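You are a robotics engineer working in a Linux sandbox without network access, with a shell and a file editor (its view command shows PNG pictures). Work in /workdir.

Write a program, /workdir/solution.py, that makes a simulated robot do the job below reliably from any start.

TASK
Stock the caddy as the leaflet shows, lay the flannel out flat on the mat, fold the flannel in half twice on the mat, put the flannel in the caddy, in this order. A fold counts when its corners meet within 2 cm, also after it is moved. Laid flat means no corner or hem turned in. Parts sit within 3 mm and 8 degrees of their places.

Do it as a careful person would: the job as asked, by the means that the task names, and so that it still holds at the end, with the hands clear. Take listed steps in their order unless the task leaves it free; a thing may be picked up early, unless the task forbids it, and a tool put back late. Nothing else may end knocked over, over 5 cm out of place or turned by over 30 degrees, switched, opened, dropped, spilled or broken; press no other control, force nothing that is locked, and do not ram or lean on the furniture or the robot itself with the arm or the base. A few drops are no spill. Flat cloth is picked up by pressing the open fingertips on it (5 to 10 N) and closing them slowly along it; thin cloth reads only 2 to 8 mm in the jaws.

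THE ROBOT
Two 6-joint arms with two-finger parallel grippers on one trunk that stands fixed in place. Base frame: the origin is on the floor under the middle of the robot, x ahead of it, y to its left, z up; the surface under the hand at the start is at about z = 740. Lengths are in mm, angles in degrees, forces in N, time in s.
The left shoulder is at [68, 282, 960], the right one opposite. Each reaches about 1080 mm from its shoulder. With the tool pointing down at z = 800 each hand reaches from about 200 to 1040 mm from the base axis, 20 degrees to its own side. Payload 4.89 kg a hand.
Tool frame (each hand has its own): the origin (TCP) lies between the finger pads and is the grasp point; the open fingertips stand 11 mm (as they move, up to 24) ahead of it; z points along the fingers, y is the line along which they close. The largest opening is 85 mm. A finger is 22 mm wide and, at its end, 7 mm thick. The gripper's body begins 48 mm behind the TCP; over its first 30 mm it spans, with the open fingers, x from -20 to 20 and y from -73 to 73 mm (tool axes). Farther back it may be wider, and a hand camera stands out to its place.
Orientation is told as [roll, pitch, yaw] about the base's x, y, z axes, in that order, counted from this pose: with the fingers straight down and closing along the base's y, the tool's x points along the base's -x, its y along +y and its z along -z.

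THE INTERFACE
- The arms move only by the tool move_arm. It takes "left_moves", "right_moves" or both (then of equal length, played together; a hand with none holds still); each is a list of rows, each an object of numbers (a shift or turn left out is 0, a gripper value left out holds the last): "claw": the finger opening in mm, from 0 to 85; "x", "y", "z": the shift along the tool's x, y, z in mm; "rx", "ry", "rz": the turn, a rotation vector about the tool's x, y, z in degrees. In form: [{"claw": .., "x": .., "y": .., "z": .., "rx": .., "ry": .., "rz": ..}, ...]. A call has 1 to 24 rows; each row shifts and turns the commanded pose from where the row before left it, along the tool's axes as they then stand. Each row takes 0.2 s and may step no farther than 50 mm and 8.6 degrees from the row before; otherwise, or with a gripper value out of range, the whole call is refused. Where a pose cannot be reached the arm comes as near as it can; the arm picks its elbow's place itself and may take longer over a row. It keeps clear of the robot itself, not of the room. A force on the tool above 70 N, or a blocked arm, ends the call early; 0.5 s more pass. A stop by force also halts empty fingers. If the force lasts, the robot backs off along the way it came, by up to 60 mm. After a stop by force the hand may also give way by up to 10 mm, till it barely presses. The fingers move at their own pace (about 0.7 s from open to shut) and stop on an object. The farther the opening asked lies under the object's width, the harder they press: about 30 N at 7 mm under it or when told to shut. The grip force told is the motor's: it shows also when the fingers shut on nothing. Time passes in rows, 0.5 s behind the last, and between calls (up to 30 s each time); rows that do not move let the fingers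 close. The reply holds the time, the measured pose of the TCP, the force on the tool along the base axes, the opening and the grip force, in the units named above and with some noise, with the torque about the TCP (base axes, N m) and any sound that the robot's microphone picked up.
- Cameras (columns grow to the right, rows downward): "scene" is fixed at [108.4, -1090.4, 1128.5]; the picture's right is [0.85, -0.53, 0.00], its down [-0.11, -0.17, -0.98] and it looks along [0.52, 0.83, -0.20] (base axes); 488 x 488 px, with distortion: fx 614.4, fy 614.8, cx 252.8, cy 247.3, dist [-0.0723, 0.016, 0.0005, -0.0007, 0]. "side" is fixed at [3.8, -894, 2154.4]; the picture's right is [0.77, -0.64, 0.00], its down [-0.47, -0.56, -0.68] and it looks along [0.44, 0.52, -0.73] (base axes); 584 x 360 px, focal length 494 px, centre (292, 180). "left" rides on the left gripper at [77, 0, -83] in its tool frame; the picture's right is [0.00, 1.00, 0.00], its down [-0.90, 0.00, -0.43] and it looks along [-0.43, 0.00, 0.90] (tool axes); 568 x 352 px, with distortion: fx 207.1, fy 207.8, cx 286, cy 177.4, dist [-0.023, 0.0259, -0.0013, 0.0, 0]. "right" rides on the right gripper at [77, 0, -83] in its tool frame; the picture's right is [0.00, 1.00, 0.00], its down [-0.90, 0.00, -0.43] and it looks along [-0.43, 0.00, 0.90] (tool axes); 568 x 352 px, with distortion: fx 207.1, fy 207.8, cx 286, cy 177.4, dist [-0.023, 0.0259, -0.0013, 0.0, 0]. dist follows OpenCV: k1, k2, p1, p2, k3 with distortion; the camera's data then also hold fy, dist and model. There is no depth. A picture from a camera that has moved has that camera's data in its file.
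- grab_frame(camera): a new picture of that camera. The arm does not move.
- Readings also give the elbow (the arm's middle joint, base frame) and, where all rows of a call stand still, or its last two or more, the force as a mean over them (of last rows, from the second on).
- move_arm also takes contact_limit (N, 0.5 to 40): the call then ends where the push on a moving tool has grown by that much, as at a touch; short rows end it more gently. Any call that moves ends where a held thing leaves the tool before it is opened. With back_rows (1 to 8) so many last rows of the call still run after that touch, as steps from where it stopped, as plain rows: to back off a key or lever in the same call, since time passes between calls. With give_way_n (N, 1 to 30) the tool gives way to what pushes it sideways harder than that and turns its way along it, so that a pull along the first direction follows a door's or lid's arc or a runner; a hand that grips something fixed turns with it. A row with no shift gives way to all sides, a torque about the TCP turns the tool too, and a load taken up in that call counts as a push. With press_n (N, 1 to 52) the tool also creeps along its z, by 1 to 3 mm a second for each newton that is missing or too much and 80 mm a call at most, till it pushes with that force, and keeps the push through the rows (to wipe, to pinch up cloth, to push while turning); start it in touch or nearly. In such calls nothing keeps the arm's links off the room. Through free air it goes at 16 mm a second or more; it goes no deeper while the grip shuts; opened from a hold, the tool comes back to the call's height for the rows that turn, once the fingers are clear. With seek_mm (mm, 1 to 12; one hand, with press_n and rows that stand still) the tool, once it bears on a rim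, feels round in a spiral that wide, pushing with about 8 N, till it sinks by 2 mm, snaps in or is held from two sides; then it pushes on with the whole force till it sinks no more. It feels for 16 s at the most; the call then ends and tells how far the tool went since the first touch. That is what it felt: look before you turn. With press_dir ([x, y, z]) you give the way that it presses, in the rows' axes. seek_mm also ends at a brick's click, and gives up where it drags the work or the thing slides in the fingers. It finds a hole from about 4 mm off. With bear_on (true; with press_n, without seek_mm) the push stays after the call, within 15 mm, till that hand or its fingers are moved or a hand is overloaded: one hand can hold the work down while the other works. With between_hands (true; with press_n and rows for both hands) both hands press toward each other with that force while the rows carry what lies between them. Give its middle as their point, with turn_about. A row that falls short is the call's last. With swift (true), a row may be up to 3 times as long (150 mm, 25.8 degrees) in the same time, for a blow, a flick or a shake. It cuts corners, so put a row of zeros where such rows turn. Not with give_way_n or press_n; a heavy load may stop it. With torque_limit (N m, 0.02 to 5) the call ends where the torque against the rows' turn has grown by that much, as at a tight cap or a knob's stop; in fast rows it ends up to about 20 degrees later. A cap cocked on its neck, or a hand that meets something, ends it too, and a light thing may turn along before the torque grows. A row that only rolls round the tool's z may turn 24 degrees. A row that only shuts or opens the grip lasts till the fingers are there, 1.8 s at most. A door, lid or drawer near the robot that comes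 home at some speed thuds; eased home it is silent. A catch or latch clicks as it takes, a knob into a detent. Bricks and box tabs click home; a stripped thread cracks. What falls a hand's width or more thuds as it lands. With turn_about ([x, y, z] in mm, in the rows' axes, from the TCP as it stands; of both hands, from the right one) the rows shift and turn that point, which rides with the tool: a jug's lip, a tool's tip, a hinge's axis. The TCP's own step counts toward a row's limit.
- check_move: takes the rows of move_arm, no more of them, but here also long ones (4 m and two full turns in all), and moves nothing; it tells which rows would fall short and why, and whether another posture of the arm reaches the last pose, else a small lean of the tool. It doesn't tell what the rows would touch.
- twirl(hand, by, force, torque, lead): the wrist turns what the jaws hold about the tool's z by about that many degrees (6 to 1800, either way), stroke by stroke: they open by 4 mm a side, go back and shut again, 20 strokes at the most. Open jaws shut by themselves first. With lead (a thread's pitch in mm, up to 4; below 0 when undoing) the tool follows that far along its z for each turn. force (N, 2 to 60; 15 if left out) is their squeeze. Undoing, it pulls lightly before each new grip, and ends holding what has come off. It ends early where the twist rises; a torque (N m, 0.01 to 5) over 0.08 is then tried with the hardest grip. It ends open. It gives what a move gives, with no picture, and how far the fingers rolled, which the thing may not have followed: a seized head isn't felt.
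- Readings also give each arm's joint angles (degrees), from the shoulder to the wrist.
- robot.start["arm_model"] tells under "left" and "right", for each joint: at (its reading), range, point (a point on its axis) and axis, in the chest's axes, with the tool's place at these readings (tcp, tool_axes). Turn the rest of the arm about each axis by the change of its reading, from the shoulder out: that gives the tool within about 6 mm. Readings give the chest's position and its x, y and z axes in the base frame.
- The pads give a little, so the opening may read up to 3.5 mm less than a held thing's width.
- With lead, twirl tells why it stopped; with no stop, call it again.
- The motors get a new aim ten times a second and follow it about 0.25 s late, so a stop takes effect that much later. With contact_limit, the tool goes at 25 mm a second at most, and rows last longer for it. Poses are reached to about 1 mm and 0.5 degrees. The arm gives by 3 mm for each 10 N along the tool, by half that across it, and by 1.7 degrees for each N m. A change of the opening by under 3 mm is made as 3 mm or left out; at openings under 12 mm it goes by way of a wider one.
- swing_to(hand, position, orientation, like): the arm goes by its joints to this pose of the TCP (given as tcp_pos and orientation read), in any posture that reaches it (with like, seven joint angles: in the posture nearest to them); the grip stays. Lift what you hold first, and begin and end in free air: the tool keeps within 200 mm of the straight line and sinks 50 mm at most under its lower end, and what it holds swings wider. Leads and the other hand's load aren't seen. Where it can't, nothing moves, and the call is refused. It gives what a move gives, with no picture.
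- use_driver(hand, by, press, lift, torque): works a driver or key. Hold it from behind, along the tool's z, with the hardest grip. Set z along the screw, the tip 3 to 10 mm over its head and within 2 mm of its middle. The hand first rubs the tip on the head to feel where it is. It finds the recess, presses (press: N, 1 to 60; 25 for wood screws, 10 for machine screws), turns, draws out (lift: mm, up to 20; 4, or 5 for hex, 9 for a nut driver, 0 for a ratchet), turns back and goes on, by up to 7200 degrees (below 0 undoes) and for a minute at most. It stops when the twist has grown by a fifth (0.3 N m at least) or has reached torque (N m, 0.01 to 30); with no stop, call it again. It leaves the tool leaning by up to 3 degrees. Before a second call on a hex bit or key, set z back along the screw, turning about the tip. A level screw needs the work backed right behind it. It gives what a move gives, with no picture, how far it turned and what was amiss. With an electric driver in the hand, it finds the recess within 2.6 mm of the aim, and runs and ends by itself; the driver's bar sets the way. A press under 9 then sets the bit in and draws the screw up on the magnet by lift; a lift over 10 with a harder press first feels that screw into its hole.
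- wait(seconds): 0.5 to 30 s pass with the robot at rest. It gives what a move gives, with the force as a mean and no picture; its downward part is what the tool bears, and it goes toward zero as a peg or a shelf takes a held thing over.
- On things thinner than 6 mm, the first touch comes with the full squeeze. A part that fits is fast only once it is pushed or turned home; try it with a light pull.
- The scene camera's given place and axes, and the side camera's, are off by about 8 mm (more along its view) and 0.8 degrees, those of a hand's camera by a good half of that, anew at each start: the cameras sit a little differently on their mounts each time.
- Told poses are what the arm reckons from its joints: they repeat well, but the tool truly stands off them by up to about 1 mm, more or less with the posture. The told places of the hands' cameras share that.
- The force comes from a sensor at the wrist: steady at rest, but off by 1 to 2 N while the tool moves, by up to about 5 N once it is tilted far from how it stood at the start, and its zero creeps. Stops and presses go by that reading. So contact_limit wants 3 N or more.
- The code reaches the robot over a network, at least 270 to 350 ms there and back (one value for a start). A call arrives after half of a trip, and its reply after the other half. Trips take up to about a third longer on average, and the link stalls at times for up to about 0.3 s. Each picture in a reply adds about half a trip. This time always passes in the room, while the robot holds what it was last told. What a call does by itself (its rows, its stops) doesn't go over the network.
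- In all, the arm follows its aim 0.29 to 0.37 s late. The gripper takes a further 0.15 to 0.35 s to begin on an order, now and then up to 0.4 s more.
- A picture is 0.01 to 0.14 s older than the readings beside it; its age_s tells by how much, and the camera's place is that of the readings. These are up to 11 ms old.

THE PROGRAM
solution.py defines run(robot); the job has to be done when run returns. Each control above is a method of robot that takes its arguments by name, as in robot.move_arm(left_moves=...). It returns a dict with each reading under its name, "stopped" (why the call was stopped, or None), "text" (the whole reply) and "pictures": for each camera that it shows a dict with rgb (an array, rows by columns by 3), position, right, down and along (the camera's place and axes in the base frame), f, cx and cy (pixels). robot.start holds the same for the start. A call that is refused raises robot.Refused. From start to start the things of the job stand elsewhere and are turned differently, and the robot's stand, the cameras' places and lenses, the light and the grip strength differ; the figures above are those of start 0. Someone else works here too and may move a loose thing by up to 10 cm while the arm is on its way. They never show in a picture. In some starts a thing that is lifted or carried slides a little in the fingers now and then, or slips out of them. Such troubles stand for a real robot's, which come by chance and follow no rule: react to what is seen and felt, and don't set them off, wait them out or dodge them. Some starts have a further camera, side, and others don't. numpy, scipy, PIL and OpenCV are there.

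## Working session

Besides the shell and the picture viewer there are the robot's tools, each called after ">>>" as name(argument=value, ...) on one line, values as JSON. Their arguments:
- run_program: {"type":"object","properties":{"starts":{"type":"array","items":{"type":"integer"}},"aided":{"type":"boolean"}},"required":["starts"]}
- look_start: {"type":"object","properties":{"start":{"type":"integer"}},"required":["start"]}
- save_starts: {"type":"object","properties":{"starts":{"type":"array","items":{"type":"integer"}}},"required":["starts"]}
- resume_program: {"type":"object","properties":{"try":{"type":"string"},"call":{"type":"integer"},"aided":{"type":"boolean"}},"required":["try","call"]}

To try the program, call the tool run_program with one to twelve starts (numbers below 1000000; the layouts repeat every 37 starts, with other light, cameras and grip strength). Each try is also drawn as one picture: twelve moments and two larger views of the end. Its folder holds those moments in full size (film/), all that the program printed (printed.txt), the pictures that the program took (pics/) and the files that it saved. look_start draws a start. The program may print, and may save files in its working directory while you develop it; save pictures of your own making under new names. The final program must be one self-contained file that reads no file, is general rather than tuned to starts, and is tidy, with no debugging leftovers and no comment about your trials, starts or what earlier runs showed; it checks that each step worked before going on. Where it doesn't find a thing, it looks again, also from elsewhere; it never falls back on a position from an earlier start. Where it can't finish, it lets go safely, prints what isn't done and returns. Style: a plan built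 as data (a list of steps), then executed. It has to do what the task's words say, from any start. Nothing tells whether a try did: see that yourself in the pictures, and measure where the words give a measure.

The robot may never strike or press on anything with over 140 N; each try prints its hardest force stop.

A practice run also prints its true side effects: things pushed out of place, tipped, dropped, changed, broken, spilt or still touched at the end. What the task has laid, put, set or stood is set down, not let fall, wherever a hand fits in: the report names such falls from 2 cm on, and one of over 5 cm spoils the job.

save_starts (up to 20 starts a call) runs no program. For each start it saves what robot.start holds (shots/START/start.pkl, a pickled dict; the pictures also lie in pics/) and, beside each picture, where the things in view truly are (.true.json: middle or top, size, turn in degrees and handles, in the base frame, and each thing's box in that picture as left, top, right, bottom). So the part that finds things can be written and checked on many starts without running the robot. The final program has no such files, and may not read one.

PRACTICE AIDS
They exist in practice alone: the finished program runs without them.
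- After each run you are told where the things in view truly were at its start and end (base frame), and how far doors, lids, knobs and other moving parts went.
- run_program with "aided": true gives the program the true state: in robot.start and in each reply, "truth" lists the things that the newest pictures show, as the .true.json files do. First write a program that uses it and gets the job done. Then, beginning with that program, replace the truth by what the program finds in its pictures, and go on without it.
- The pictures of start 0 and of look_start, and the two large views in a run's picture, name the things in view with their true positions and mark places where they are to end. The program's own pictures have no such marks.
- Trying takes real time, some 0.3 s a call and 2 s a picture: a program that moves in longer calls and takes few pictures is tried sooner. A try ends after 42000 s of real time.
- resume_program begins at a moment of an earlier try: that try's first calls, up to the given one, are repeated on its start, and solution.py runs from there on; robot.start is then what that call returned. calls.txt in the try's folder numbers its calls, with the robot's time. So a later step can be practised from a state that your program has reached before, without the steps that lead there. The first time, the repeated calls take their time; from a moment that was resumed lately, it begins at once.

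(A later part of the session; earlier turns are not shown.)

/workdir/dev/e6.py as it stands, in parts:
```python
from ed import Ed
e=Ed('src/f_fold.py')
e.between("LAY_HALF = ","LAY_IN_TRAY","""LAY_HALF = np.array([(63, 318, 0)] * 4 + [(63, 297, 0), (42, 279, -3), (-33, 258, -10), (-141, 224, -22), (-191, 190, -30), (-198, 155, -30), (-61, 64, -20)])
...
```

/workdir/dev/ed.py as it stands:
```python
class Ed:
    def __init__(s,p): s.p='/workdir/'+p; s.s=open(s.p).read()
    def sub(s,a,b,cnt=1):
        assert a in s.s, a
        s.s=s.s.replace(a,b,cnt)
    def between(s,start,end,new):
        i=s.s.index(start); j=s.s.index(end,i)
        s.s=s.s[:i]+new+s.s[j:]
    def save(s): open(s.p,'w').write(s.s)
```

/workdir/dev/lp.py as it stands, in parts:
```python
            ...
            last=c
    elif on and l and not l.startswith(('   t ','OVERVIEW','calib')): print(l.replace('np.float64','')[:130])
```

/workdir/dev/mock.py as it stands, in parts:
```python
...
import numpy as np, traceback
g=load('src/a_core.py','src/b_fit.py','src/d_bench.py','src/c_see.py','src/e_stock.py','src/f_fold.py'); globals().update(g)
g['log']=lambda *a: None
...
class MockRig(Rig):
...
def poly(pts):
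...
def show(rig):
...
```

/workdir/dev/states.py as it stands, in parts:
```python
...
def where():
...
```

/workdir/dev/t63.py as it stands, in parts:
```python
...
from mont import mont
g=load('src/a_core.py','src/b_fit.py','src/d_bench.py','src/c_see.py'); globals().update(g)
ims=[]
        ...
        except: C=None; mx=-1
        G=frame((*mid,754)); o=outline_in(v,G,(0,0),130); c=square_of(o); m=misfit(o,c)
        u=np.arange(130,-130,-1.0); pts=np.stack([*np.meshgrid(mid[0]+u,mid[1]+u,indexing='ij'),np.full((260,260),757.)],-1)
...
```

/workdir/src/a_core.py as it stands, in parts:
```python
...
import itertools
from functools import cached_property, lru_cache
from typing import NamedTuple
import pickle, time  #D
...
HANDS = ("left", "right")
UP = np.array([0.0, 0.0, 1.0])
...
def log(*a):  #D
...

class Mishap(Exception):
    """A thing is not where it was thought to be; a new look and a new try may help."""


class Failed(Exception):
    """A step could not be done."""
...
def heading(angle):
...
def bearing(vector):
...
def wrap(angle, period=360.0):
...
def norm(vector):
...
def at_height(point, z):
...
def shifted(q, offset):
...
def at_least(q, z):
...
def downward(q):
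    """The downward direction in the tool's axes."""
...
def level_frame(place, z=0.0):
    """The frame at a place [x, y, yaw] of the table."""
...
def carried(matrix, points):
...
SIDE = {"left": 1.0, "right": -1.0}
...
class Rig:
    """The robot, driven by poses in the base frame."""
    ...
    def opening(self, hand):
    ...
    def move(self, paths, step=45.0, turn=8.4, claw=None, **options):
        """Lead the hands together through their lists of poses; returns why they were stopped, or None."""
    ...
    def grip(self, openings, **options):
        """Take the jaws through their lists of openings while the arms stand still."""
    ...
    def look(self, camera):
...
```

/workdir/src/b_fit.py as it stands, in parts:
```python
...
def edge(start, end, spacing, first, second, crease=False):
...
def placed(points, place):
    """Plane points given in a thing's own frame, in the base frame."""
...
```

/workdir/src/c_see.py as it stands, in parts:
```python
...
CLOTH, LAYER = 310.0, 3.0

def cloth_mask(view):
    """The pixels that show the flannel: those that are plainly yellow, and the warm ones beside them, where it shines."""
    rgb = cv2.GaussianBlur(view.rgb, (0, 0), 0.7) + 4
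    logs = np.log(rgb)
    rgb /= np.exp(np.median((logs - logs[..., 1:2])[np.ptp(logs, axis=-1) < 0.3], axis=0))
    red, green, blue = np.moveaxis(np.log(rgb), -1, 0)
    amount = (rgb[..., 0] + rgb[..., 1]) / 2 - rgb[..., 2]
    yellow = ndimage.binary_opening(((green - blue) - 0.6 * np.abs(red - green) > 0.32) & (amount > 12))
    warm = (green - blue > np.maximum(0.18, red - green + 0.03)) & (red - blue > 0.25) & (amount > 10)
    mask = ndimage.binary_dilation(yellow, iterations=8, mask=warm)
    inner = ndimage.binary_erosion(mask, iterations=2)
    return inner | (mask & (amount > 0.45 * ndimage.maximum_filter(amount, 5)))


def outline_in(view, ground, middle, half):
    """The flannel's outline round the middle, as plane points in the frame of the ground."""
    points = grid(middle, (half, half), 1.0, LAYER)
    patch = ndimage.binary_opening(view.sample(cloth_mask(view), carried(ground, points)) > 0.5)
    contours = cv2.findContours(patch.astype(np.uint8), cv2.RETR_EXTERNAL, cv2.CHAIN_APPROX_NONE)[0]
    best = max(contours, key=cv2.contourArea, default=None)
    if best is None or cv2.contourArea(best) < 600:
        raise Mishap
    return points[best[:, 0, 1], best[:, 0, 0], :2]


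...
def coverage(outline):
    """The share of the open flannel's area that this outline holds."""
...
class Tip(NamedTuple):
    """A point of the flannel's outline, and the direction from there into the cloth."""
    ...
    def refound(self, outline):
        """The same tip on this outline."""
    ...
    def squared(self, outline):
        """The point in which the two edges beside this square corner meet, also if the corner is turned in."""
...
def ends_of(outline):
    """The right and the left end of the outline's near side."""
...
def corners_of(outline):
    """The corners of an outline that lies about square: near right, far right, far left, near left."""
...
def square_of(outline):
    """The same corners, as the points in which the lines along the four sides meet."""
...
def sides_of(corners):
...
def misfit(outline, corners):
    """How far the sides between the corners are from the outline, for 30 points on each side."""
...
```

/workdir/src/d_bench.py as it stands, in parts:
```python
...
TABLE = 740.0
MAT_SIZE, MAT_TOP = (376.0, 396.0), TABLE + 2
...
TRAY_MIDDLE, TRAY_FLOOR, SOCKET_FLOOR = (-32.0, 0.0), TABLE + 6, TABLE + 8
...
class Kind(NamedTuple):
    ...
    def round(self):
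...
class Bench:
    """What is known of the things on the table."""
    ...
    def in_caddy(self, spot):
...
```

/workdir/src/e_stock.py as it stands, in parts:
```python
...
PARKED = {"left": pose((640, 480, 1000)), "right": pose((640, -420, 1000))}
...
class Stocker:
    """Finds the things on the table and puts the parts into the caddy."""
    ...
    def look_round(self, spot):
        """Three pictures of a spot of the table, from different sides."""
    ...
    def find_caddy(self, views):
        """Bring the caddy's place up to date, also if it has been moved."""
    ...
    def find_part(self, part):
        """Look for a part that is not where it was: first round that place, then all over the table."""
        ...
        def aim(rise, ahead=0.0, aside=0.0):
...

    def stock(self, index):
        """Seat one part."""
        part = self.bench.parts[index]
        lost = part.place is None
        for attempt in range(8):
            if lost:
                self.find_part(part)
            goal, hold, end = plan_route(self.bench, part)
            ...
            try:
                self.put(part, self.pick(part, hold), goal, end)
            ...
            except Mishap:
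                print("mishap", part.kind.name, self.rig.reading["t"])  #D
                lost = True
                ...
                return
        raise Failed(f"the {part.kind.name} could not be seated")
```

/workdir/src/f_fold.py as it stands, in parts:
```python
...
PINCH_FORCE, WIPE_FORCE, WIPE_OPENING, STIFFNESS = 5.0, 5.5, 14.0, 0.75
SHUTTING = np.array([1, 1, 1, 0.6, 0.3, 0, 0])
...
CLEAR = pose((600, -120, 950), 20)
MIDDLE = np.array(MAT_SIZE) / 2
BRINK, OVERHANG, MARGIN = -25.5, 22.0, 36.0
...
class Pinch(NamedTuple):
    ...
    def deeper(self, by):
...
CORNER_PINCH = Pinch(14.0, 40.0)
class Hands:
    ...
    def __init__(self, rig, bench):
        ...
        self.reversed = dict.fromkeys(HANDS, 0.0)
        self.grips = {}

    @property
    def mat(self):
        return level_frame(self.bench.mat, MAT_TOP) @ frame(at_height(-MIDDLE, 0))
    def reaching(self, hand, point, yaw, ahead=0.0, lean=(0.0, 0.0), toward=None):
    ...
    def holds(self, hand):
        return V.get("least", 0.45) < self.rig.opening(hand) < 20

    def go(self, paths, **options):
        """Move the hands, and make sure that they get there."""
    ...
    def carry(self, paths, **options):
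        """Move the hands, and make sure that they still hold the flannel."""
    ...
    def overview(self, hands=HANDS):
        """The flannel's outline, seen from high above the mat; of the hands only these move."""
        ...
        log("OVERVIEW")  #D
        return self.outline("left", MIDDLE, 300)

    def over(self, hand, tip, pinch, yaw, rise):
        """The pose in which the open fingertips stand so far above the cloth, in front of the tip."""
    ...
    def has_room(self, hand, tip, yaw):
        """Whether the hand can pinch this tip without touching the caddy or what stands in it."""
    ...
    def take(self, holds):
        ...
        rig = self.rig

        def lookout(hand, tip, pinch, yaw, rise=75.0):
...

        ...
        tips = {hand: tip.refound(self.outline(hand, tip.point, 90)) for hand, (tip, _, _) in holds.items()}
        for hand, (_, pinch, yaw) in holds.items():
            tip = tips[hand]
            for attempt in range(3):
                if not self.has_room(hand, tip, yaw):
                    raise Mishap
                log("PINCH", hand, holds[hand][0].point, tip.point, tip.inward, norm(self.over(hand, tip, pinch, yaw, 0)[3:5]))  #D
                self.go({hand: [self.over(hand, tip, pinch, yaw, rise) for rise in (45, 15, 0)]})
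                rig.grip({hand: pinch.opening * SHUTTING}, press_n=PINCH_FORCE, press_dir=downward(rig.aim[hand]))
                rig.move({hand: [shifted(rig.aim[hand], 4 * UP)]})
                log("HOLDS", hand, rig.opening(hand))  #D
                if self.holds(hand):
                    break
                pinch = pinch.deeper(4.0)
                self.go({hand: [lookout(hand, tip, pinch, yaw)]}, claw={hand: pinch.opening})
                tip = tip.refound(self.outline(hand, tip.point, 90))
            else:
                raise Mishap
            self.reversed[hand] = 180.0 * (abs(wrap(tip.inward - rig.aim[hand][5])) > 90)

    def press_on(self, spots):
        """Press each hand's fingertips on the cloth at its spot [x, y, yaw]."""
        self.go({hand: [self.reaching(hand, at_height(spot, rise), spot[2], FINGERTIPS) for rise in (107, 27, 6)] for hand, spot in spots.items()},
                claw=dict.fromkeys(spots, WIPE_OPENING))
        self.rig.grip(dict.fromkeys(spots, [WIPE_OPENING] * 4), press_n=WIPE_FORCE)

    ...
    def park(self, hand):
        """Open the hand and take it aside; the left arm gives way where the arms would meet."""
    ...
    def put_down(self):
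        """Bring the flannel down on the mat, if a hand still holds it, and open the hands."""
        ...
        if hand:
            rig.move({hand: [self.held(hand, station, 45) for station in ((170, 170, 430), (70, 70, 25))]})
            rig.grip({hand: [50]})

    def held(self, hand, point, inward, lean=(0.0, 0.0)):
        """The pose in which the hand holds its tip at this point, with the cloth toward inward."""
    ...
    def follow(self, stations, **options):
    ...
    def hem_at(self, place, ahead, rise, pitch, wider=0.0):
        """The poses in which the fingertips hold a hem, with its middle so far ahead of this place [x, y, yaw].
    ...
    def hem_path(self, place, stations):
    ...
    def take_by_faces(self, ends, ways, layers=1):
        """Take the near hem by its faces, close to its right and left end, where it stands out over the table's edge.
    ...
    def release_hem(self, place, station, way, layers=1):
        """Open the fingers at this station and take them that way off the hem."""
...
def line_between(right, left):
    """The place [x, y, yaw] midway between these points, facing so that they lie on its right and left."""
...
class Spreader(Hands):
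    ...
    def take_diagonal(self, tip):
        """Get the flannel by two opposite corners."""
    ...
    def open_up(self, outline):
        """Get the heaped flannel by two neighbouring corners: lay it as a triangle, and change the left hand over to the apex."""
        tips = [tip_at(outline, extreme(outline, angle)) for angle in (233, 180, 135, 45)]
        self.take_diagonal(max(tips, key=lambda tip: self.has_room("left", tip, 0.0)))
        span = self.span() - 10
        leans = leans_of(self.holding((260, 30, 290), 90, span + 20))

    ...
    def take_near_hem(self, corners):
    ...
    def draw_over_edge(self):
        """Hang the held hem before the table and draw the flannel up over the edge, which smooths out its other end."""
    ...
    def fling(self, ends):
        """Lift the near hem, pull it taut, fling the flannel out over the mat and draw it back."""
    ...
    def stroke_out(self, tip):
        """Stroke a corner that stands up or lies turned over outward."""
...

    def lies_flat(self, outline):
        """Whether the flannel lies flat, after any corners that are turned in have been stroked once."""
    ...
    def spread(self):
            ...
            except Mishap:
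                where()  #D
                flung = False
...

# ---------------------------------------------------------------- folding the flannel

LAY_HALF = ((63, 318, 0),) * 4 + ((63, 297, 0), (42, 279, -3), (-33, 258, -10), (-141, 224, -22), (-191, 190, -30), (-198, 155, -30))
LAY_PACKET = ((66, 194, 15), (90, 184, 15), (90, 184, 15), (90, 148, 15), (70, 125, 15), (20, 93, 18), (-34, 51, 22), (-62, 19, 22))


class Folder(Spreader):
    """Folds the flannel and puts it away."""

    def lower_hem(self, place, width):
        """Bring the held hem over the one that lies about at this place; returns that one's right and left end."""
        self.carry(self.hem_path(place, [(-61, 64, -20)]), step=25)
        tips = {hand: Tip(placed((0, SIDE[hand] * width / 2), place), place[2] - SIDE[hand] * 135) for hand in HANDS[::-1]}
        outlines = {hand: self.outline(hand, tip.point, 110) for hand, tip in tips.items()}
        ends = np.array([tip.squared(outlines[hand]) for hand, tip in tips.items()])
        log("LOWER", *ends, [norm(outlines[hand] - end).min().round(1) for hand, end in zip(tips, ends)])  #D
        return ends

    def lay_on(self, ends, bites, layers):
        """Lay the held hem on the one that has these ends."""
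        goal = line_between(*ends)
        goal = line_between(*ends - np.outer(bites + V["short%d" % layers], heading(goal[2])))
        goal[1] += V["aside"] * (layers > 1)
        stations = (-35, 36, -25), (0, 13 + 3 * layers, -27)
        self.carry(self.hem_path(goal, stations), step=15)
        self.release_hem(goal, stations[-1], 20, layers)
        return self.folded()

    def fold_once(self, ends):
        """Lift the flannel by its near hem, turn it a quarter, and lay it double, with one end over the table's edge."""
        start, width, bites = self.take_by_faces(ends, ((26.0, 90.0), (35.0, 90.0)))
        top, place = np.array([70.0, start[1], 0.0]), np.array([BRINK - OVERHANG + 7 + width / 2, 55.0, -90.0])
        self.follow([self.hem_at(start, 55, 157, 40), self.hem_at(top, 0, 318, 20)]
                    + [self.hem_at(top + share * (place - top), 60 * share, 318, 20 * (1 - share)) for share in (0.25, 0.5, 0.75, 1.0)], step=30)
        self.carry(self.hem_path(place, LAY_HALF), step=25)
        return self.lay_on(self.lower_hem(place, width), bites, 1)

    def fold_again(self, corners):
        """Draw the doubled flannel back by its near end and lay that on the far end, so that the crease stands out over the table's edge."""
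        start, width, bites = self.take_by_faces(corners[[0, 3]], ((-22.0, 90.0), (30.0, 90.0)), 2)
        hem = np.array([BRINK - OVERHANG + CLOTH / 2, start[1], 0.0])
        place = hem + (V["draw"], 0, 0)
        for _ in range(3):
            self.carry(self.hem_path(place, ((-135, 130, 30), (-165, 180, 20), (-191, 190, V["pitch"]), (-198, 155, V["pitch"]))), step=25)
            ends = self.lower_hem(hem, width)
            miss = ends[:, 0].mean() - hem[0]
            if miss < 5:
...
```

View /workdir/v/a.png

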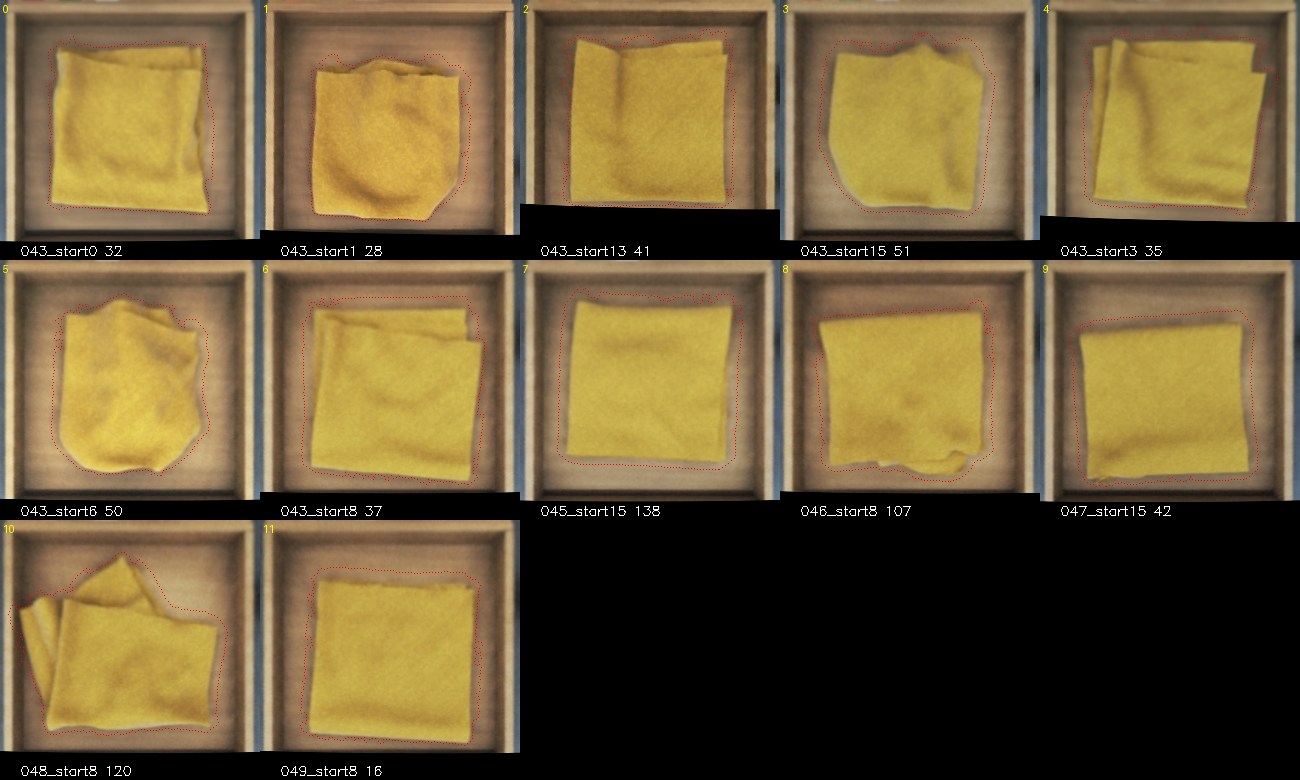

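```bash
cd /workdir && for f in runs/043_*/log.txt; do echo $(echo $f | cut -c10-16) $(grep -E "^LOWER" $f | sed 's/np.float64//g; s/.*\] \[(/(/' | tr '\n' ' '); done; python dev/lp.py 043_start6 | tail -32 | head -22; cat dev/lib.py
```

```text
start0/ (9.2), (1.4)] LOWER [153.7 42.8] [163. 201.1]
start1/ (3.0), (2.0)] LOWER [151.4 35.8] [157. 195.]
start13 (3.0), (7.8)] LOWER [152.6 52.3] [162. 212.2]
start14
start15 (8.9), (2.2)] LOWER [160.4 44.2] [166. 203.9]
start18 (4.0), (0.5)] LOWER [148.3 41.2] [152. 200.2]
start24
start3/ (4.0), (2.2)] (4.0), (1.0)] LOWER [157.3 41.3] [163. 201.5]
start5/
start6/ (3.6), (3.6)] (5.0), (2.2)] LOWER [151.1 55.5] [153. 213.4]
start8/ (4.1), (1.4)] LOWER [148.4 30.4] [156. 192.2]
start9/ (4.2), (5.4)] LOWER [149.2 35.8] [153. 195.7]
 p36l    1, 347,  4|   30,  44,  1|  335,  52,  1|  313, 366,  1|  755.0 0.99
FLAT? 1.03 [321.1 314.  308.7 317.4] 12.62 [12.6  3.7  4.9  0.8]
ENDS [16.  36.5] [  8. 350.]
 p38l  -21, 350, -1|  -28,  48, -6|  276,  43,  1|  264, 359,  1|  753.0 0.96
ENDS [-42.5  37.3] [-31.5 349.2]
 p39l  -32, 342,-22|  -28,  47, -6|  274,  49,  1|  251, 362,  1|  753.0 0.95
ENDS [-46.5  37.2] [-46.  345.8]
HOLDS faces 2.8 2.1 [19.  19.5]
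 p40l  -30, 340,  3|  -31,  48,  1|  268,  48,  1|  248, 363,  1|  757.0 0.96
   ASTRAY right [ 2.6  3.5 -3.  -0.5 -0.3  0.2] ["left joints allow a turn about the tool's z of: [240.0, -110.0]"]
 p42s  265, 114, 69|  -29, 117, 64|  -16,  52,  1|  292,  76,  1|  825.0 0.48
LOWER [-20.  57.] [293.  75.] [(3.6), (3.6)]
 p45s  244, 115, 70|  -51, 115, 67|  -40,  59, -1|  269,  77,  3|  826.0 0.47
LOWER [-49.9  63. ] [270.6  76. ] [(5.0), (2.2)]
 p48l  260,  95, 22|  -34,  86, 18|  -41,  59, -1|  269,  77,  3|  778.0 0.46
 p50l  258,  59, 19|  -34,  74, 10|  -40,  59, -3|  269,  77,  1|  761.0 0.49
FOLDED [316.8 157.9 311.2 159.2] [[-46.0, 57.0], [271.0, 61.0], [265.0, 219.0], [-46.0, 216.0]]
ENDS [-47.8  57.4] [-54.8 215.4]
HOLDS faces 2.3 2.8 [27.8 20.8]
 p52l  255,  56, 15|  -39,  76, 13|  -42,  61, 13|  268,  76,  1|  761.0 0.5
 p54s  138,  50, 13|   44,  77,164|   43,  62,168|  151,  69,  1|  917.0 0.24
LOWER [151.1  55.5] [153.  213.4]
import os,sys,pickle
sys.path.insert(0,'/workdir/dev')
from mont import mont
def load(*files):
    g={}
    cwd=os.getcwd(); os.chdir('/tmp')
    exec(compile("\n".join(open('/workdir/'+f).read() for f in files),'sol','exec'),g)
    os.chdir(cwd)
    return g
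def pics(run): return pickle.load(open(f'/workdir/runs/{run}/pics.pkl','rb'))
def corners(p):
    import numpy as np
    return np.array([t for t in p['truth'] if t['name']=='flannel'][0]['own_corners'])
def view(g,p):
    r=g['Rig'].__new__(g['Rig']); r.reading=p['reading']; h=p['cam'] if p['cam'] in ('left','right') else 'left'
    v=g['View'](p,h,p['tool'] if 'tool' in p else r.tool(h),r.opening(h))
    if p.get('mount') is not None: v.mount(p['mount'])
    return v
def true(P):
    T={}
    for p in P:
        for t in p['truth'] or []: T.setdefault(t['name'],[]); (t not in T[t['name']]) and T[t['name']].append(t)
    return T
```

```bash
cd /workdir && python - <<'E'
import sys; sys.path.insert(0,'dev')
from ed import Ed
e=Ed('src/c_see.py')
e.sub('''def cloth_mask(view):
    """The pixels that show the flannel: those that are plainly yellow, and the warm ones beside them, where it shines."""''','''def cloth_mask(view, shine):
    """The pixels that show the flannel: those that are plainly yellow, and the warm ones within so many pixels of them."""''')
e.sub("iterations=8, mask=warm","iterations=shine, mask=warm")
e.sub("def outline_in(view, ground, middle, half):","def outline_in(view, ground, middle, half, shine=8):")
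e.sub("cloth_mask(view), carried","cloth_mask(view, shine), carried")
e.save()

e=Ed('src/f_fold.py')
e.sub("""        self.grips = {}

    @property""","""        self.grips = {}
        self.corners = None

    @property""")
e.sub('V.get("least", 0.45)','0.45')
e.sub("""        return self.outline("left", MIDDLE, 300)""","""        return self.outline("left", MIDDLE, 460)""")
e.between("""        for hand, (_, pinch, yaw) in holds.items():
            tip = tips[hand]""","    def press_on(",'''        for hand, (_, pinch, yaw) in holds.items():
            tip = tips[hand]
            while not self.pinch_up(hand, tip, pinch, yaw):
                pinch = pinch.deeper(4.0)
                if pinch.bite > CORNER_PINCH.bite + 8:
                    raise Mishap
                self.go({hand: [lookout(hand, tip, pinch, yaw)]}, claw={hand: pinch.opening})
                tip = tip.refound(self.outline(hand, tip.point, 90))

    def pinch_up(self, hand, tip, pinch, yaw):
        """Press the open fingertips on the cloth at this tip and close them slowly; tells whether they hold it."""
        rig = self.rig
        if not self.has_room(hand, tip, yaw):
            raise Mishap
        log("PINCH", hand, tip.point, tip.inward, norm(self.over(hand, tip, pinch, yaw, 0)[3:5]))  #D
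        self.go({hand: [self.over(hand, tip, pinch, yaw, rise) for rise in (45, 15, 0)]})
        rig.grip({hand: pinch.opening * SHUTTING}, press_n=PINCH_FORCE, press_dir=downward(rig.aim[hand]))
        rig.move({hand: [shifted(rig.aim[hand], 4 * UP)]})
        log("HOLDS", hand, rig.opening(hand))  #D
        self.reversed[hand] = 180.0 * (abs(wrap(tip.inward - rig.aim[hand][5])) > 90)
        return self.holds(hand)

''')
e.sub("""            rig.move({hand: [self.held(hand, station, 45) for station in ((170, 170, 430), (70, 70, 25))]})
            rig.grip({hand: [50]})
""","""            rig.move({hand: [at_least(rig.aim[hand], 1080)] + [self.held(hand, station, 45) for station in ((190, 190, 420), (90, 90, 25))]})
            rig.grip({hand: [50]})

    def fetch(self, outline):
        \"\"\"Bring the flannel back to the middle of the mat, from the caddy or from the table's edge.\"\"\"
        tips = [Tip(point, 90.0) for point in (outline[::15] + outline.mean(axis=0)) / 2 if point[0] > 10]
        tip = next((tip for tip in sorted(tips, key=lambda tip: norm(tip.point - MIDDLE)) if self.has_room("left", tip, 0.0)), None)
        if tip is None:
            raise Failed("the flannel lies where no hand can pinch it")
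        log("FETCH", tip)  #D
        self.park("right")
        self.go({"left": [self.over("left", tip, CORNER_PINCH, 0.0, 150)]}, claw={"left": CORNER_PINCH.opening})
        self.pinch_up("left", tip, CORNER_PINCH, 0.0)
        self.put_down()
""")
e.sub("""        self.take_diagonal(max(tips, key=lambda tip: self.has_room("left", tip, 0.0)))
""","""        tips = [tip for tip in tips if tip.point.min() > -20 and self.has_room("left", tip, 0.0)]
        if not tips:
            self.fetch(outline)
            raise Mishap
        self.take_diagonal(tips[0])
""")
e.between("    def lies_flat(","# ---------------------------------------------------------------- folding",'''    def lies_flat(self, outline, play):
        """Whether the flannel lies flat within this play, after any corners that are turned in have been stroked once."""
        for last in (False, True):
            self.corners = square_of(outline)
            sides, strays = sides_of(self.corners), misfit(outline, self.corners)
            log("FLAT?", coverage(outline), sides, strays.max(), strays[:, 0])  #D
            square, turned = sides.min() > CLOTH - 6 and sides.max() < CLOTH + 16 and strays[:, 5:-4].max() < play, self.corners[strays[:, 0] > play]
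            if last or not square or not len(turned):
                return square and not len(turned), outline
            for corner in turned:
                log("IRON", corner)  #D
                self.stroke_out(Tip(corner, bearing(self.corners.mean(axis=0) - corner)))
            outline = self.overview()

    def spread(self):
        """Open the flannel, smooth it and fling it out, whichever its outline calls for, until it lies flat."""
        flings, flung = 0, False
        self.put_down()
        for _ in range(18):
            try:
                outline = self.overview()
                if coverage(outline) > 0.9:
                    flat, outline = self.lies_flat(outline, 9.7 if flings < 3 else 13.0)
                    if flat:
                        return
                if self.rig.reading["t"] > LIMIT: raise Failed("LIMIT")  #D
                corners = corners_of(outline)
                hem, bow = sides_of(corners)[3], misfit(outline, corners)[3].max()
                log("HEM", hem, coverage(outline), bow)  #D
                opened = 210 < hem < 335 and coverage(outline) > 0.4
                pinchable = opened and self.has_room("right", Tip(corners[0], 45.0), 45.0)
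                flung = opened and hem > 285 and bow < 14 and corners[0, 1] > -12 and not (flung and pinchable)
                if flung:
                    self.fling(ends_of(outline))
                    flings += 1
                    continue
                if pinchable:
                    self.take_near_hem(corners)
                else:
                    self.open_up(outline)
                self.draw_over_edge()
            except Mishap:
                where()  #D
                flung = False
                self.put_down()
        raise Failed("the flannel would not lie flat")


''')
e.s=e.s[:e.s.index("class Folder")]+'''class Folder(Spreader):
    """Folds the flannel and puts it away."""

    def lower_hem(self, place, width):
        """Bring the held hem over the one that lies about at this place; returns that one's right and left end, and whether they lie out."""
        self.carry(self.hem_path(place, [(-61, 64, -20)]), step=25)
        tips = {hand: Tip(placed((0, SIDE[hand] * width / 2), place), place[2] - SIDE[hand] * 135) for hand in HANDS[::-1]}
        outlines = {hand: self.outline(hand, tip.point, 110) for hand, tip in tips.items()}
        ends = np.array([tip.squared(outlines[hand]) for hand, tip in tips.items()])
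        log("LOWER", *ends, [norm(outlines[hand] - end).min().round(1) for hand, end in zip(tips, ends)])  #D
        return ends, all(norm(outlines[hand] - end).min() < 13 for hand, end in zip(tips, ends))

    def lay_on(self, ends, bites, layers):
        """Lay the held hem on the one that has these ends."""
        goal = line_between(*ends - np.outer(bites, heading(line_between(*ends)[2]))) + (0, V["aside"] * (layers > 1), 0)
        stations = (-35, 36, -25), (0, 13 + 3 * layers, -27)
        self.carry(self.hem_path(goal, stations), step=15)
        self.release_hem(goal, stations[-1], 20, layers)

    def check_folds(self, outline, length, width):
        """Make sure that the flannel lies as a neat oblong of this size."""
        self.corners = square_of(outline)
        misses, strays = sides_of(self.corners) - (length, width, length, width), misfit(outline, self.corners)
        log("FOLDED", sides_of(self.corners), strays.max(axis=1), self.corners.round().tolist())  #D
        if misses.min() < -12 or misses.max() > 18 or strays.max() > 16:
            raise Mishap

    def fold_once(self):
        """Lift the flannel by its near hem, turn it a quarter, and lay it double, with one end over the table's edge."""
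        start, width, bites = self.take_by_faces(self.corners[[0, 3]], ((26.0, 90.0), (35.0, 90.0)))
        top, place = np.array([70.0, start[1], 0.0]), np.array([BRINK - OVERHANG + 7 + width / 2, 55.0, -90.0])
        self.follow([self.hem_at(start, 55, 157, 40), self.hem_at(top, 0, 318, 20)]
                    + [self.hem_at(top + share * (place - top), 60 * share, 318, 20 * (1 - share)) for share in (0.25, 0.5, 0.75, 1.0)], step=30)
        for play in (6, 6, 9, 12):
            self.carry(self.hem_path(place, LAY_HALF), step=25)
            ends, whole = self.lower_hem(place, width)
            miss = BRINK - OVERHANG - ends[0, 0]
            if whole and abs(miss) < play:
                self.lay_on(ends, bites, 1)
                return self.check_folds(self.overview(), CLOTH, CLOTH / 2)
            self.carry(self.hem_path(place, [(-28, 183, -10)]))
            place[0] += 0.85 * miss
        raise Mishap

    def fold_again(self):
        """Draw the doubled flannel back by its near end and lay that on the far end, so that the crease stands out over the table's edge."""
        start, width, bites = self.take_by_faces(self.corners[[0, 3]], ((-22.0, 90.0), (30.0, 90.0)), 2)
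        hem = np.array([BRINK - OVERHANG + CLOTH / 2, start[1], 0.0])
        place = hem + (V["draw"], 0, 0)
        for _ in range(4):
            self.carry(self.hem_path(place, DRAW_HALF), step=25)
            ends, _ = self.lower_hem(hem, width)
            miss = ends[:, 0].mean() - hem[0]
            if miss < 6:
                self.lay_on(ends, bites, 2)
                return self.check_folds(self.overview(), CLOTH / 2, CLOTH / 2)
            place[0] -= miss
        raise Mishap

    def stow(self):
        """Take the folded flannel by its crease, draw it wholly on to the mat to settle it, and lay it in the caddy's tray."""
        start = self.take_by_faces(self.corners[[0, 3]], ((0.0, -90.0), (35.0, -90.0)), 4)[0]
        rest, tray = np.array([110.0, start[1], 0.0]), self.bench.in_caddy(TRAY_MIDDLE)
        tray = at_height(carried(np.linalg.inv(self.mat), at_height(tray, MAT_TOP)), tray[2] - self.bench.mat[2])
        self.carry(self.hem_path(start, ((40, 100, 40), (80, 160, 25))), step=25)
        self.carry(self.hem_path(rest, LAY_PACKET + LAY_PACKET[-1:] * 10), step=20)
        for hand in HANDS: self.rig.look(hand)  #D
        self.carry(self.hem_path(rest, ((-30, 100, 20), (10, 194, 15))), step=25)
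        self.rig.look("scene")  #D
        self.carry(self.hem_path(tray, LAY_PACKET), step=20)
        self.release_hem(tray, LAY_PACKET[-1], -4, 4)
        self.go({"right": [PARKED["right"]], "left": [self.reaching("left", at_height(tray[:2] + (20, 0), 220), 0.0)]}, claw={"left": 85})
        log("STOWED")  #D
        outline = outline_in(self.rig.look("left"), self.mat @ level_frame(tray, 10.0), (0, 0), 160, 1)
        self.check_folds(outline, CLOTH / 2, CLOTH / 2)
        if np.abs(outline).max() > 112:
            raise Mishap
'''
e.sub("LAY_PACKET = (","DRAW_HALF = ((-135, 130, 30), (-165, 180, 20), (-191, 190, 10), (-198, 155, 10))\nLAY_PACKET = (")
e.save()
E
cat > src/g_plan.py <<'E'


# ---------------------------------------------------------------- the job

ROUNDS = 4


class Step(NamedTuple):
    """What a step is for, the action that does and checks it, and the step to go back to if it goes wrong."""
    text: str
    action: Callable
    back_to: str = ""


def plan_for(stocker, folder):
    spread = "lay the flannel out flat"
    return [Step("find the mat, the caddy and the parts", stocker.survey),
            *[Step(f"seat {name}", partial(stocker.try_to_stock, index)) for index, name in enumerate(SEAT_NAMES)],
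            Step("seat the parts that had to wait", stocker.stock_the_rest),
            Step(spread, folder.spread),
            Step("fold the flannel in half", folder.fold_once, spread),
            Step("fold the flannel in half again", folder.fold_again, spread),
            Step("see where the caddy stands", stocker.revisit),
            Step("put the flannel in the caddy", folder.stow, spread),
            Step("take the hands clear", partial(let_go_safely, stocker.rig))]


def let_go_safely(rig):
    """Set down whatever a hand still holds, open the hands and take them out of the way."""
    for hand in HANDS:
        if rig.reading[hand + "_grasp_force"] > 5 and rig.opening(hand) > 0.45:
            rig.move({hand: [shifted(rig.aim[hand], (TABLE + 20 - rig.aim[hand][2]) * UP)]}, contact_limit=5.0)
            rig.grip({hand: [min(rig.opening(hand) + 12, 85)]})
    rig.move({hand: [at_least(rig.aim[hand], 930), PARKED[hand]] for hand in HANDS})


def run(robot):
    rig, bench = Rig(robot), Bench()
    folder = Folder(rig, bench)
    plan = plan_for(Stocker(rig, bench), folder)
    texts, index, rounds = [step.text for step in plan], 0, 1
    try:
        while index < len(plan):
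            try:
                log("STEP", texts[index], rig.reading["t"])  #D
                plan[index].action()
                index += 1
            except Mishap:
                where()  #D
                rig.look("scene")  #D
                rounds += 1
                if rounds > ROUNDS or not plan[index].back_to:
                    folder.put_down()
                    raise Failed("it went wrong at every try") from None
                index = texts.index(plan[index].back_to)
    except (Failed, robot.Refused) as error:
        print(f"Stopped: {error}. Not done: {'; '.join(texts[index:-1])}.")
        log("FAILED", error)  #D
        let_go_safely(rig)
    finally:  #D
        pickle.dump(_PICS, open("pics.pkl", "wb"))  #D
E
python - <<'E'
import sys; sys.path.insert(0,'/workdir/dev')
from ed import Ed
e=Ed('src/a_core.py')
e.sub("from functools import cached_property, lru_cache\nfrom typing import NamedTuple","from contextlib import suppress\nfrom functools import cached_property, lru_cache, partial\nfrom typing import Callable, NamedTuple")
e.sub("""class Mishap(Exception):""","""def where():  #D
    import traceback, sys  #D
    log("MISHAP", " < ".join(f"{f.name}:{f.lineno}" for f in traceback.extract_tb(sys.exc_info()[2])))  #D
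LIMIT, V = 900, {"aside": -3, "draw": 0}  #D


class Mishap(Exception):""")
e.save()
e=Ed('src/e_stock.py')
e.sub('''    def stock(self, index):
        """Seat one part."""
        part = self.bench.parts[index]
        lost = part.place is None
        for attempt in range(8):''','''    def stock(self, part, attempts):
        """Seat one part."""
        lost = part.place is None
        for _ in range(attempts):''')
e.sub('''        raise Failed(f"the {part.kind.name} could not be seated")
''','''        raise Failed(f"the {part.kind.name} could not be seated")

    def try_to_stock(self, index):
        """Seat this part; if that fails it waits until the others are out of its way."""
        with suppress(Failed):
            self.stock(self.bench.parts[index], 6)

    def stock_the_rest(self):
        for part in self.bench.parts:
            if not part.seated:
                self.find_part(part)
                self.stock(part, 6)

    def revisit(self):
        self.find_caddy(self.look_round(self.bench.caddy))
''')
e.sub("RING = ",'SEAT_NAMES = ("the first stick", "the second stick", "the third stick", "the first drum", "the second drum", "the pot")\nRING = ')
e.sub('''                print("mishap", part.kind.name, self.rig.reading["t"])  #D''','''                where()  #D''')
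e.save()
E
cd dev; sed -i 's/o=outline_in(v,G,(0,0),130)/o=outline_in(v,G,(0,0),130,1)/' t63.py; python t63.py 043 044 045 046 047 048 049; cat t55.py
```

```text
043_start0 true  31 [170.  148.4 152.2 154.4] misfit [6.  6.  5.6 3.2] cov 0.252
043_start1 true  28 [162.3 149.  146.9 145.4] misfit [24.9 14.8  5.3 24.9] cov 0.225
043_start13 true  40 [166.  156.7 146.6 155.3] misfit [ 7.1 10.3  2.4  2. ] cov 0.255
043_start15 true  51 [163.  157.4 148.3 144.5] misfit [17.8 17.8 24.4 24.4] cov 0.232
043_start3 true  35 [170.6 180.5 160.  154.3] misfit [18.7 18.7  6.4  3.1] cov 0.279
043_start6 true  50 [156.1 129.4 173.1 140.1] misfit [22.1 17.4 21.5 22.1] cov 0.214
043_start8 true  36 [175.7 174.7 157.9 157.3] misfit [20.3 20.3  2.8  2. ] cov 0.283
045_start15 true 138 [155.4 159.2 151.8 161.4] misfit [3.7 5.6 3.6 3.2] cov 0.258
046_start8 true 106 [171.7 162.1 138.1 154.1] misfit [22.8  4.3  5.1 22.8] cov 0.250
047_start15 true  41 [152.2 159.9 147.4 160.6] misfit [3.9 2.7 2.7 3.4] cov 0.252
048_start8 true 120 [103.3 218.2 157.9 154.2] misfit [ 7.1 34.7 31.9  4.8] cov 0.253
049_start8 true  16 [159.2 158.6 154.6 162.2] misfit [5.7 5.7 2.8 2.8] cov 0.262
from mock import *
exec(open('/workdir/dev/states.py').read(),g); exec(open('/workdir/dev/'+sys.argv[1]).read(),g); g['where']=lambda: print(traceback.format_exc())
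Tip.refound=lambda s,o: s; Tip.squared=lambda s,o: s.point
R=lambda x,y,a,b: poly([(x,y),(x+a,y),(x+a,y+b),(x,y+b)])
for cxy in [(813,-40),(813,60),(763,-140),(763,60),(813,-90),(763,-40)]:
  for toe in (30,):
    V=g['V']; pass
    rig=MockRig(); b=bench(*cxy); f=Folder(rig,b)
    outs=[]; last=[None]
    def outline(h,s,half):
        if half==300: last[0]=outs.pop(0); return last[0]
        if half==230: return R(s[0]-2,35,300,310) if last[0][:,1].max()>300 else last[0]
        if half==110: return R(s[0],s[1],10,10)
        if half==130: return R(13,40,155,155)
        return R(-45.5,35,310,310)
    f.outline=outline
    rig.q['left']=f.reaching("left",(140,180,360),0.0); rig.q['right']=CLEAR.copy(); rig.aim=dict(rig.q)
    outs[:]=[R(30,35,220,310),R(20,35,310,310), R(-49,52,310,158),R(-47,55,158,158)]
    if toe: print(cxy); c=f.fold_again(f.fold_once(f.spread()))
    else: last[0]=outs[3]; c=corners_of(last[0])
    f.stow(c)
    if toe:
      for p,a in (((335,345),225),((335,36),135),((20,36),45),((20,345),-45)): rig.q['left']=f.reaching('left',(140,180,360),0.0); rig.aim=dict(rig.q); f.stroke_out(Tip(np.array(p,float),a))
    show(rig)
  print('   t',round(rig.reading['t']))
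```

```bash
cd /workdir/dev && cat > t55.py <<'E'
from mock import *
g['where']=lambda: print(traceback.format_exc())
Tip.refound=lambda s,o: s; Tip.squared=lambda s,o: s.point
R=lambda x,y,a,b: poly([(x,y),(x+a,y),(x+a,y+b),(x,y+b)])
g['outline_in']=lambda *a: R(-80,-80,160,160)
for cxy in [(813,-40),(813,60),(763,-140),(763,60),(813,-90),(763,-40)]:
    rig=MockRig(); b=bench(*cxy); f=Folder(rig,b)
    outs=[]; last=[None]
    def outline(h,s,half):
        if half==460: last[0]=outs.pop(0); return last[0]
        if half==230: return R(s[0]-2,35,300,310) if last[0][:,1].max()>300 else last[0]
        if half==110: return R(s[0],s[1],10,10)
        if half==130: return R(13,40,155,155)
        return R(-45.5,35,310,310)
    f.outline=outline
    rig.q['left']=f.reaching("left",(140,180,360),0.0); rig.q['right']=CLEAR.copy(); rig.aim=dict(rig.q)
    outs[:]=[R(30,35,220,310),R(20,35,310,310), R(-49,52,310,158),R(-47,55,158,158)]
    print(cxy); f.spread(); f.fold_once(); f.fold_again(); f.stow()
    f.fetch(R(56,-227,160,160))
    for p,a in (((335,345),225),((335,36),135),((20,36),45),((20,345),-45)): rig.q['left']=f.reaching('left',(140,180,360),0.0); rig.q['right']=CLEAR.copy(); rig.aim=dict(rig.q); f.stroke_out(Tip(np.array(p,float),a))
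    show(rig)
    print('   t',round(rig.reading['t']))
E
python t55.py 2>&1 | tail -40
```

```text
(813, -40)
   release_hem<stow gap 38 spare 223 roll 94 reg 0.83 lean 40 rows 8 caddy 7 low 12 bend 174 body 491
   put_down<fetch gap 363 spare -13 roll 136 reg 1.00 lean 4 rows 25 caddy 42 low 25 bend 127 body 464
   t 245
(813, 60)
   release_hem<stow gap 38 spare 276 roll 104 reg 0.87 lean 40 rows 8 caddy 7 low 12 bend 175 body 524
   t 247
(763, -140)
   release_hem<stow gap 38 spare 197 roll 82 reg 0.80 lean 40 rows 8 caddy 7 low 12 bend 173 body 413
   put_down<fetch gap 253 spare -23 roll 128 reg 1.00 lean 0 rows 25 caddy 43 low 25 bend 128 body 464
   t 245
(763, 60)
   take_by_faces<fold_again gap 68 spare 16 roll 62 reg 0.69 lean 56 rows 28 caddy 44 low 1 bend 228 body 207
   take_by_faces<stow gap 38 spare 20 roll 126 reg 0.96 lean 58 rows 32 caddy 57 low 2 bend 248 body 206
   release_hem<stow gap 38 spare 279 roll 105 reg 0.88 lean 40 rows 8 caddy 7 low 12 bend 181 body 479
   t 248
(813, -90)
   release_hem<stow gap 38 spare 193 roll 88 reg 0.82 lean 40 rows 8 caddy 7 low 12 bend 172 body 475
   put_down<fetch gap 319 spare -36 roll 132 reg 1.00 lean 5 rows 25 caddy 43 low 24 bend 125 body 464
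   t 245
(763, -40)
   release_hem<stow gap 38 spare 242 roll 94 reg 0.84 lean 40 rows 8 caddy 7 low 12 bend 179 body 442
   t 245
```

```bash
cd /workdir && sed -i 's/at_least(rig.aim\[hand\], 1080)/at_least(rig.aim[hand], 950)/' src/f_fold.py && cat > dev/full.sh <<'E'
#!/bin/bash
/workdir/dev/build.sh src/a_core.py src/b_fit.py src/d_bench.py src/c_see.py src/e_stock.py src/f_fold.py src/g_plan.py
E
chmod +x dev/full.sh && dev/full.sh && python -m pyflakes solution.py 2>&1 | head; (cd dev; python t55.py | grep -v -E "release_hem|  t ")
```

```text
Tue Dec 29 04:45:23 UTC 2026
python3.13: No module named pyflakes
(813, -40)
(813, 60)
(763, -140)
(763, 60)
   take_by_faces<fold_again gap 68 spare 16 roll 62 reg 0.69 lean 56 rows 28 caddy 44 low 1 bend 228 body 207
   take_by_faces<stow gap 38 spare 20 roll 126 reg 0.96 lean 58 rows 32 caddy 57 low 2 bend 248 body 206
(813, -90)
(763, -40)
```

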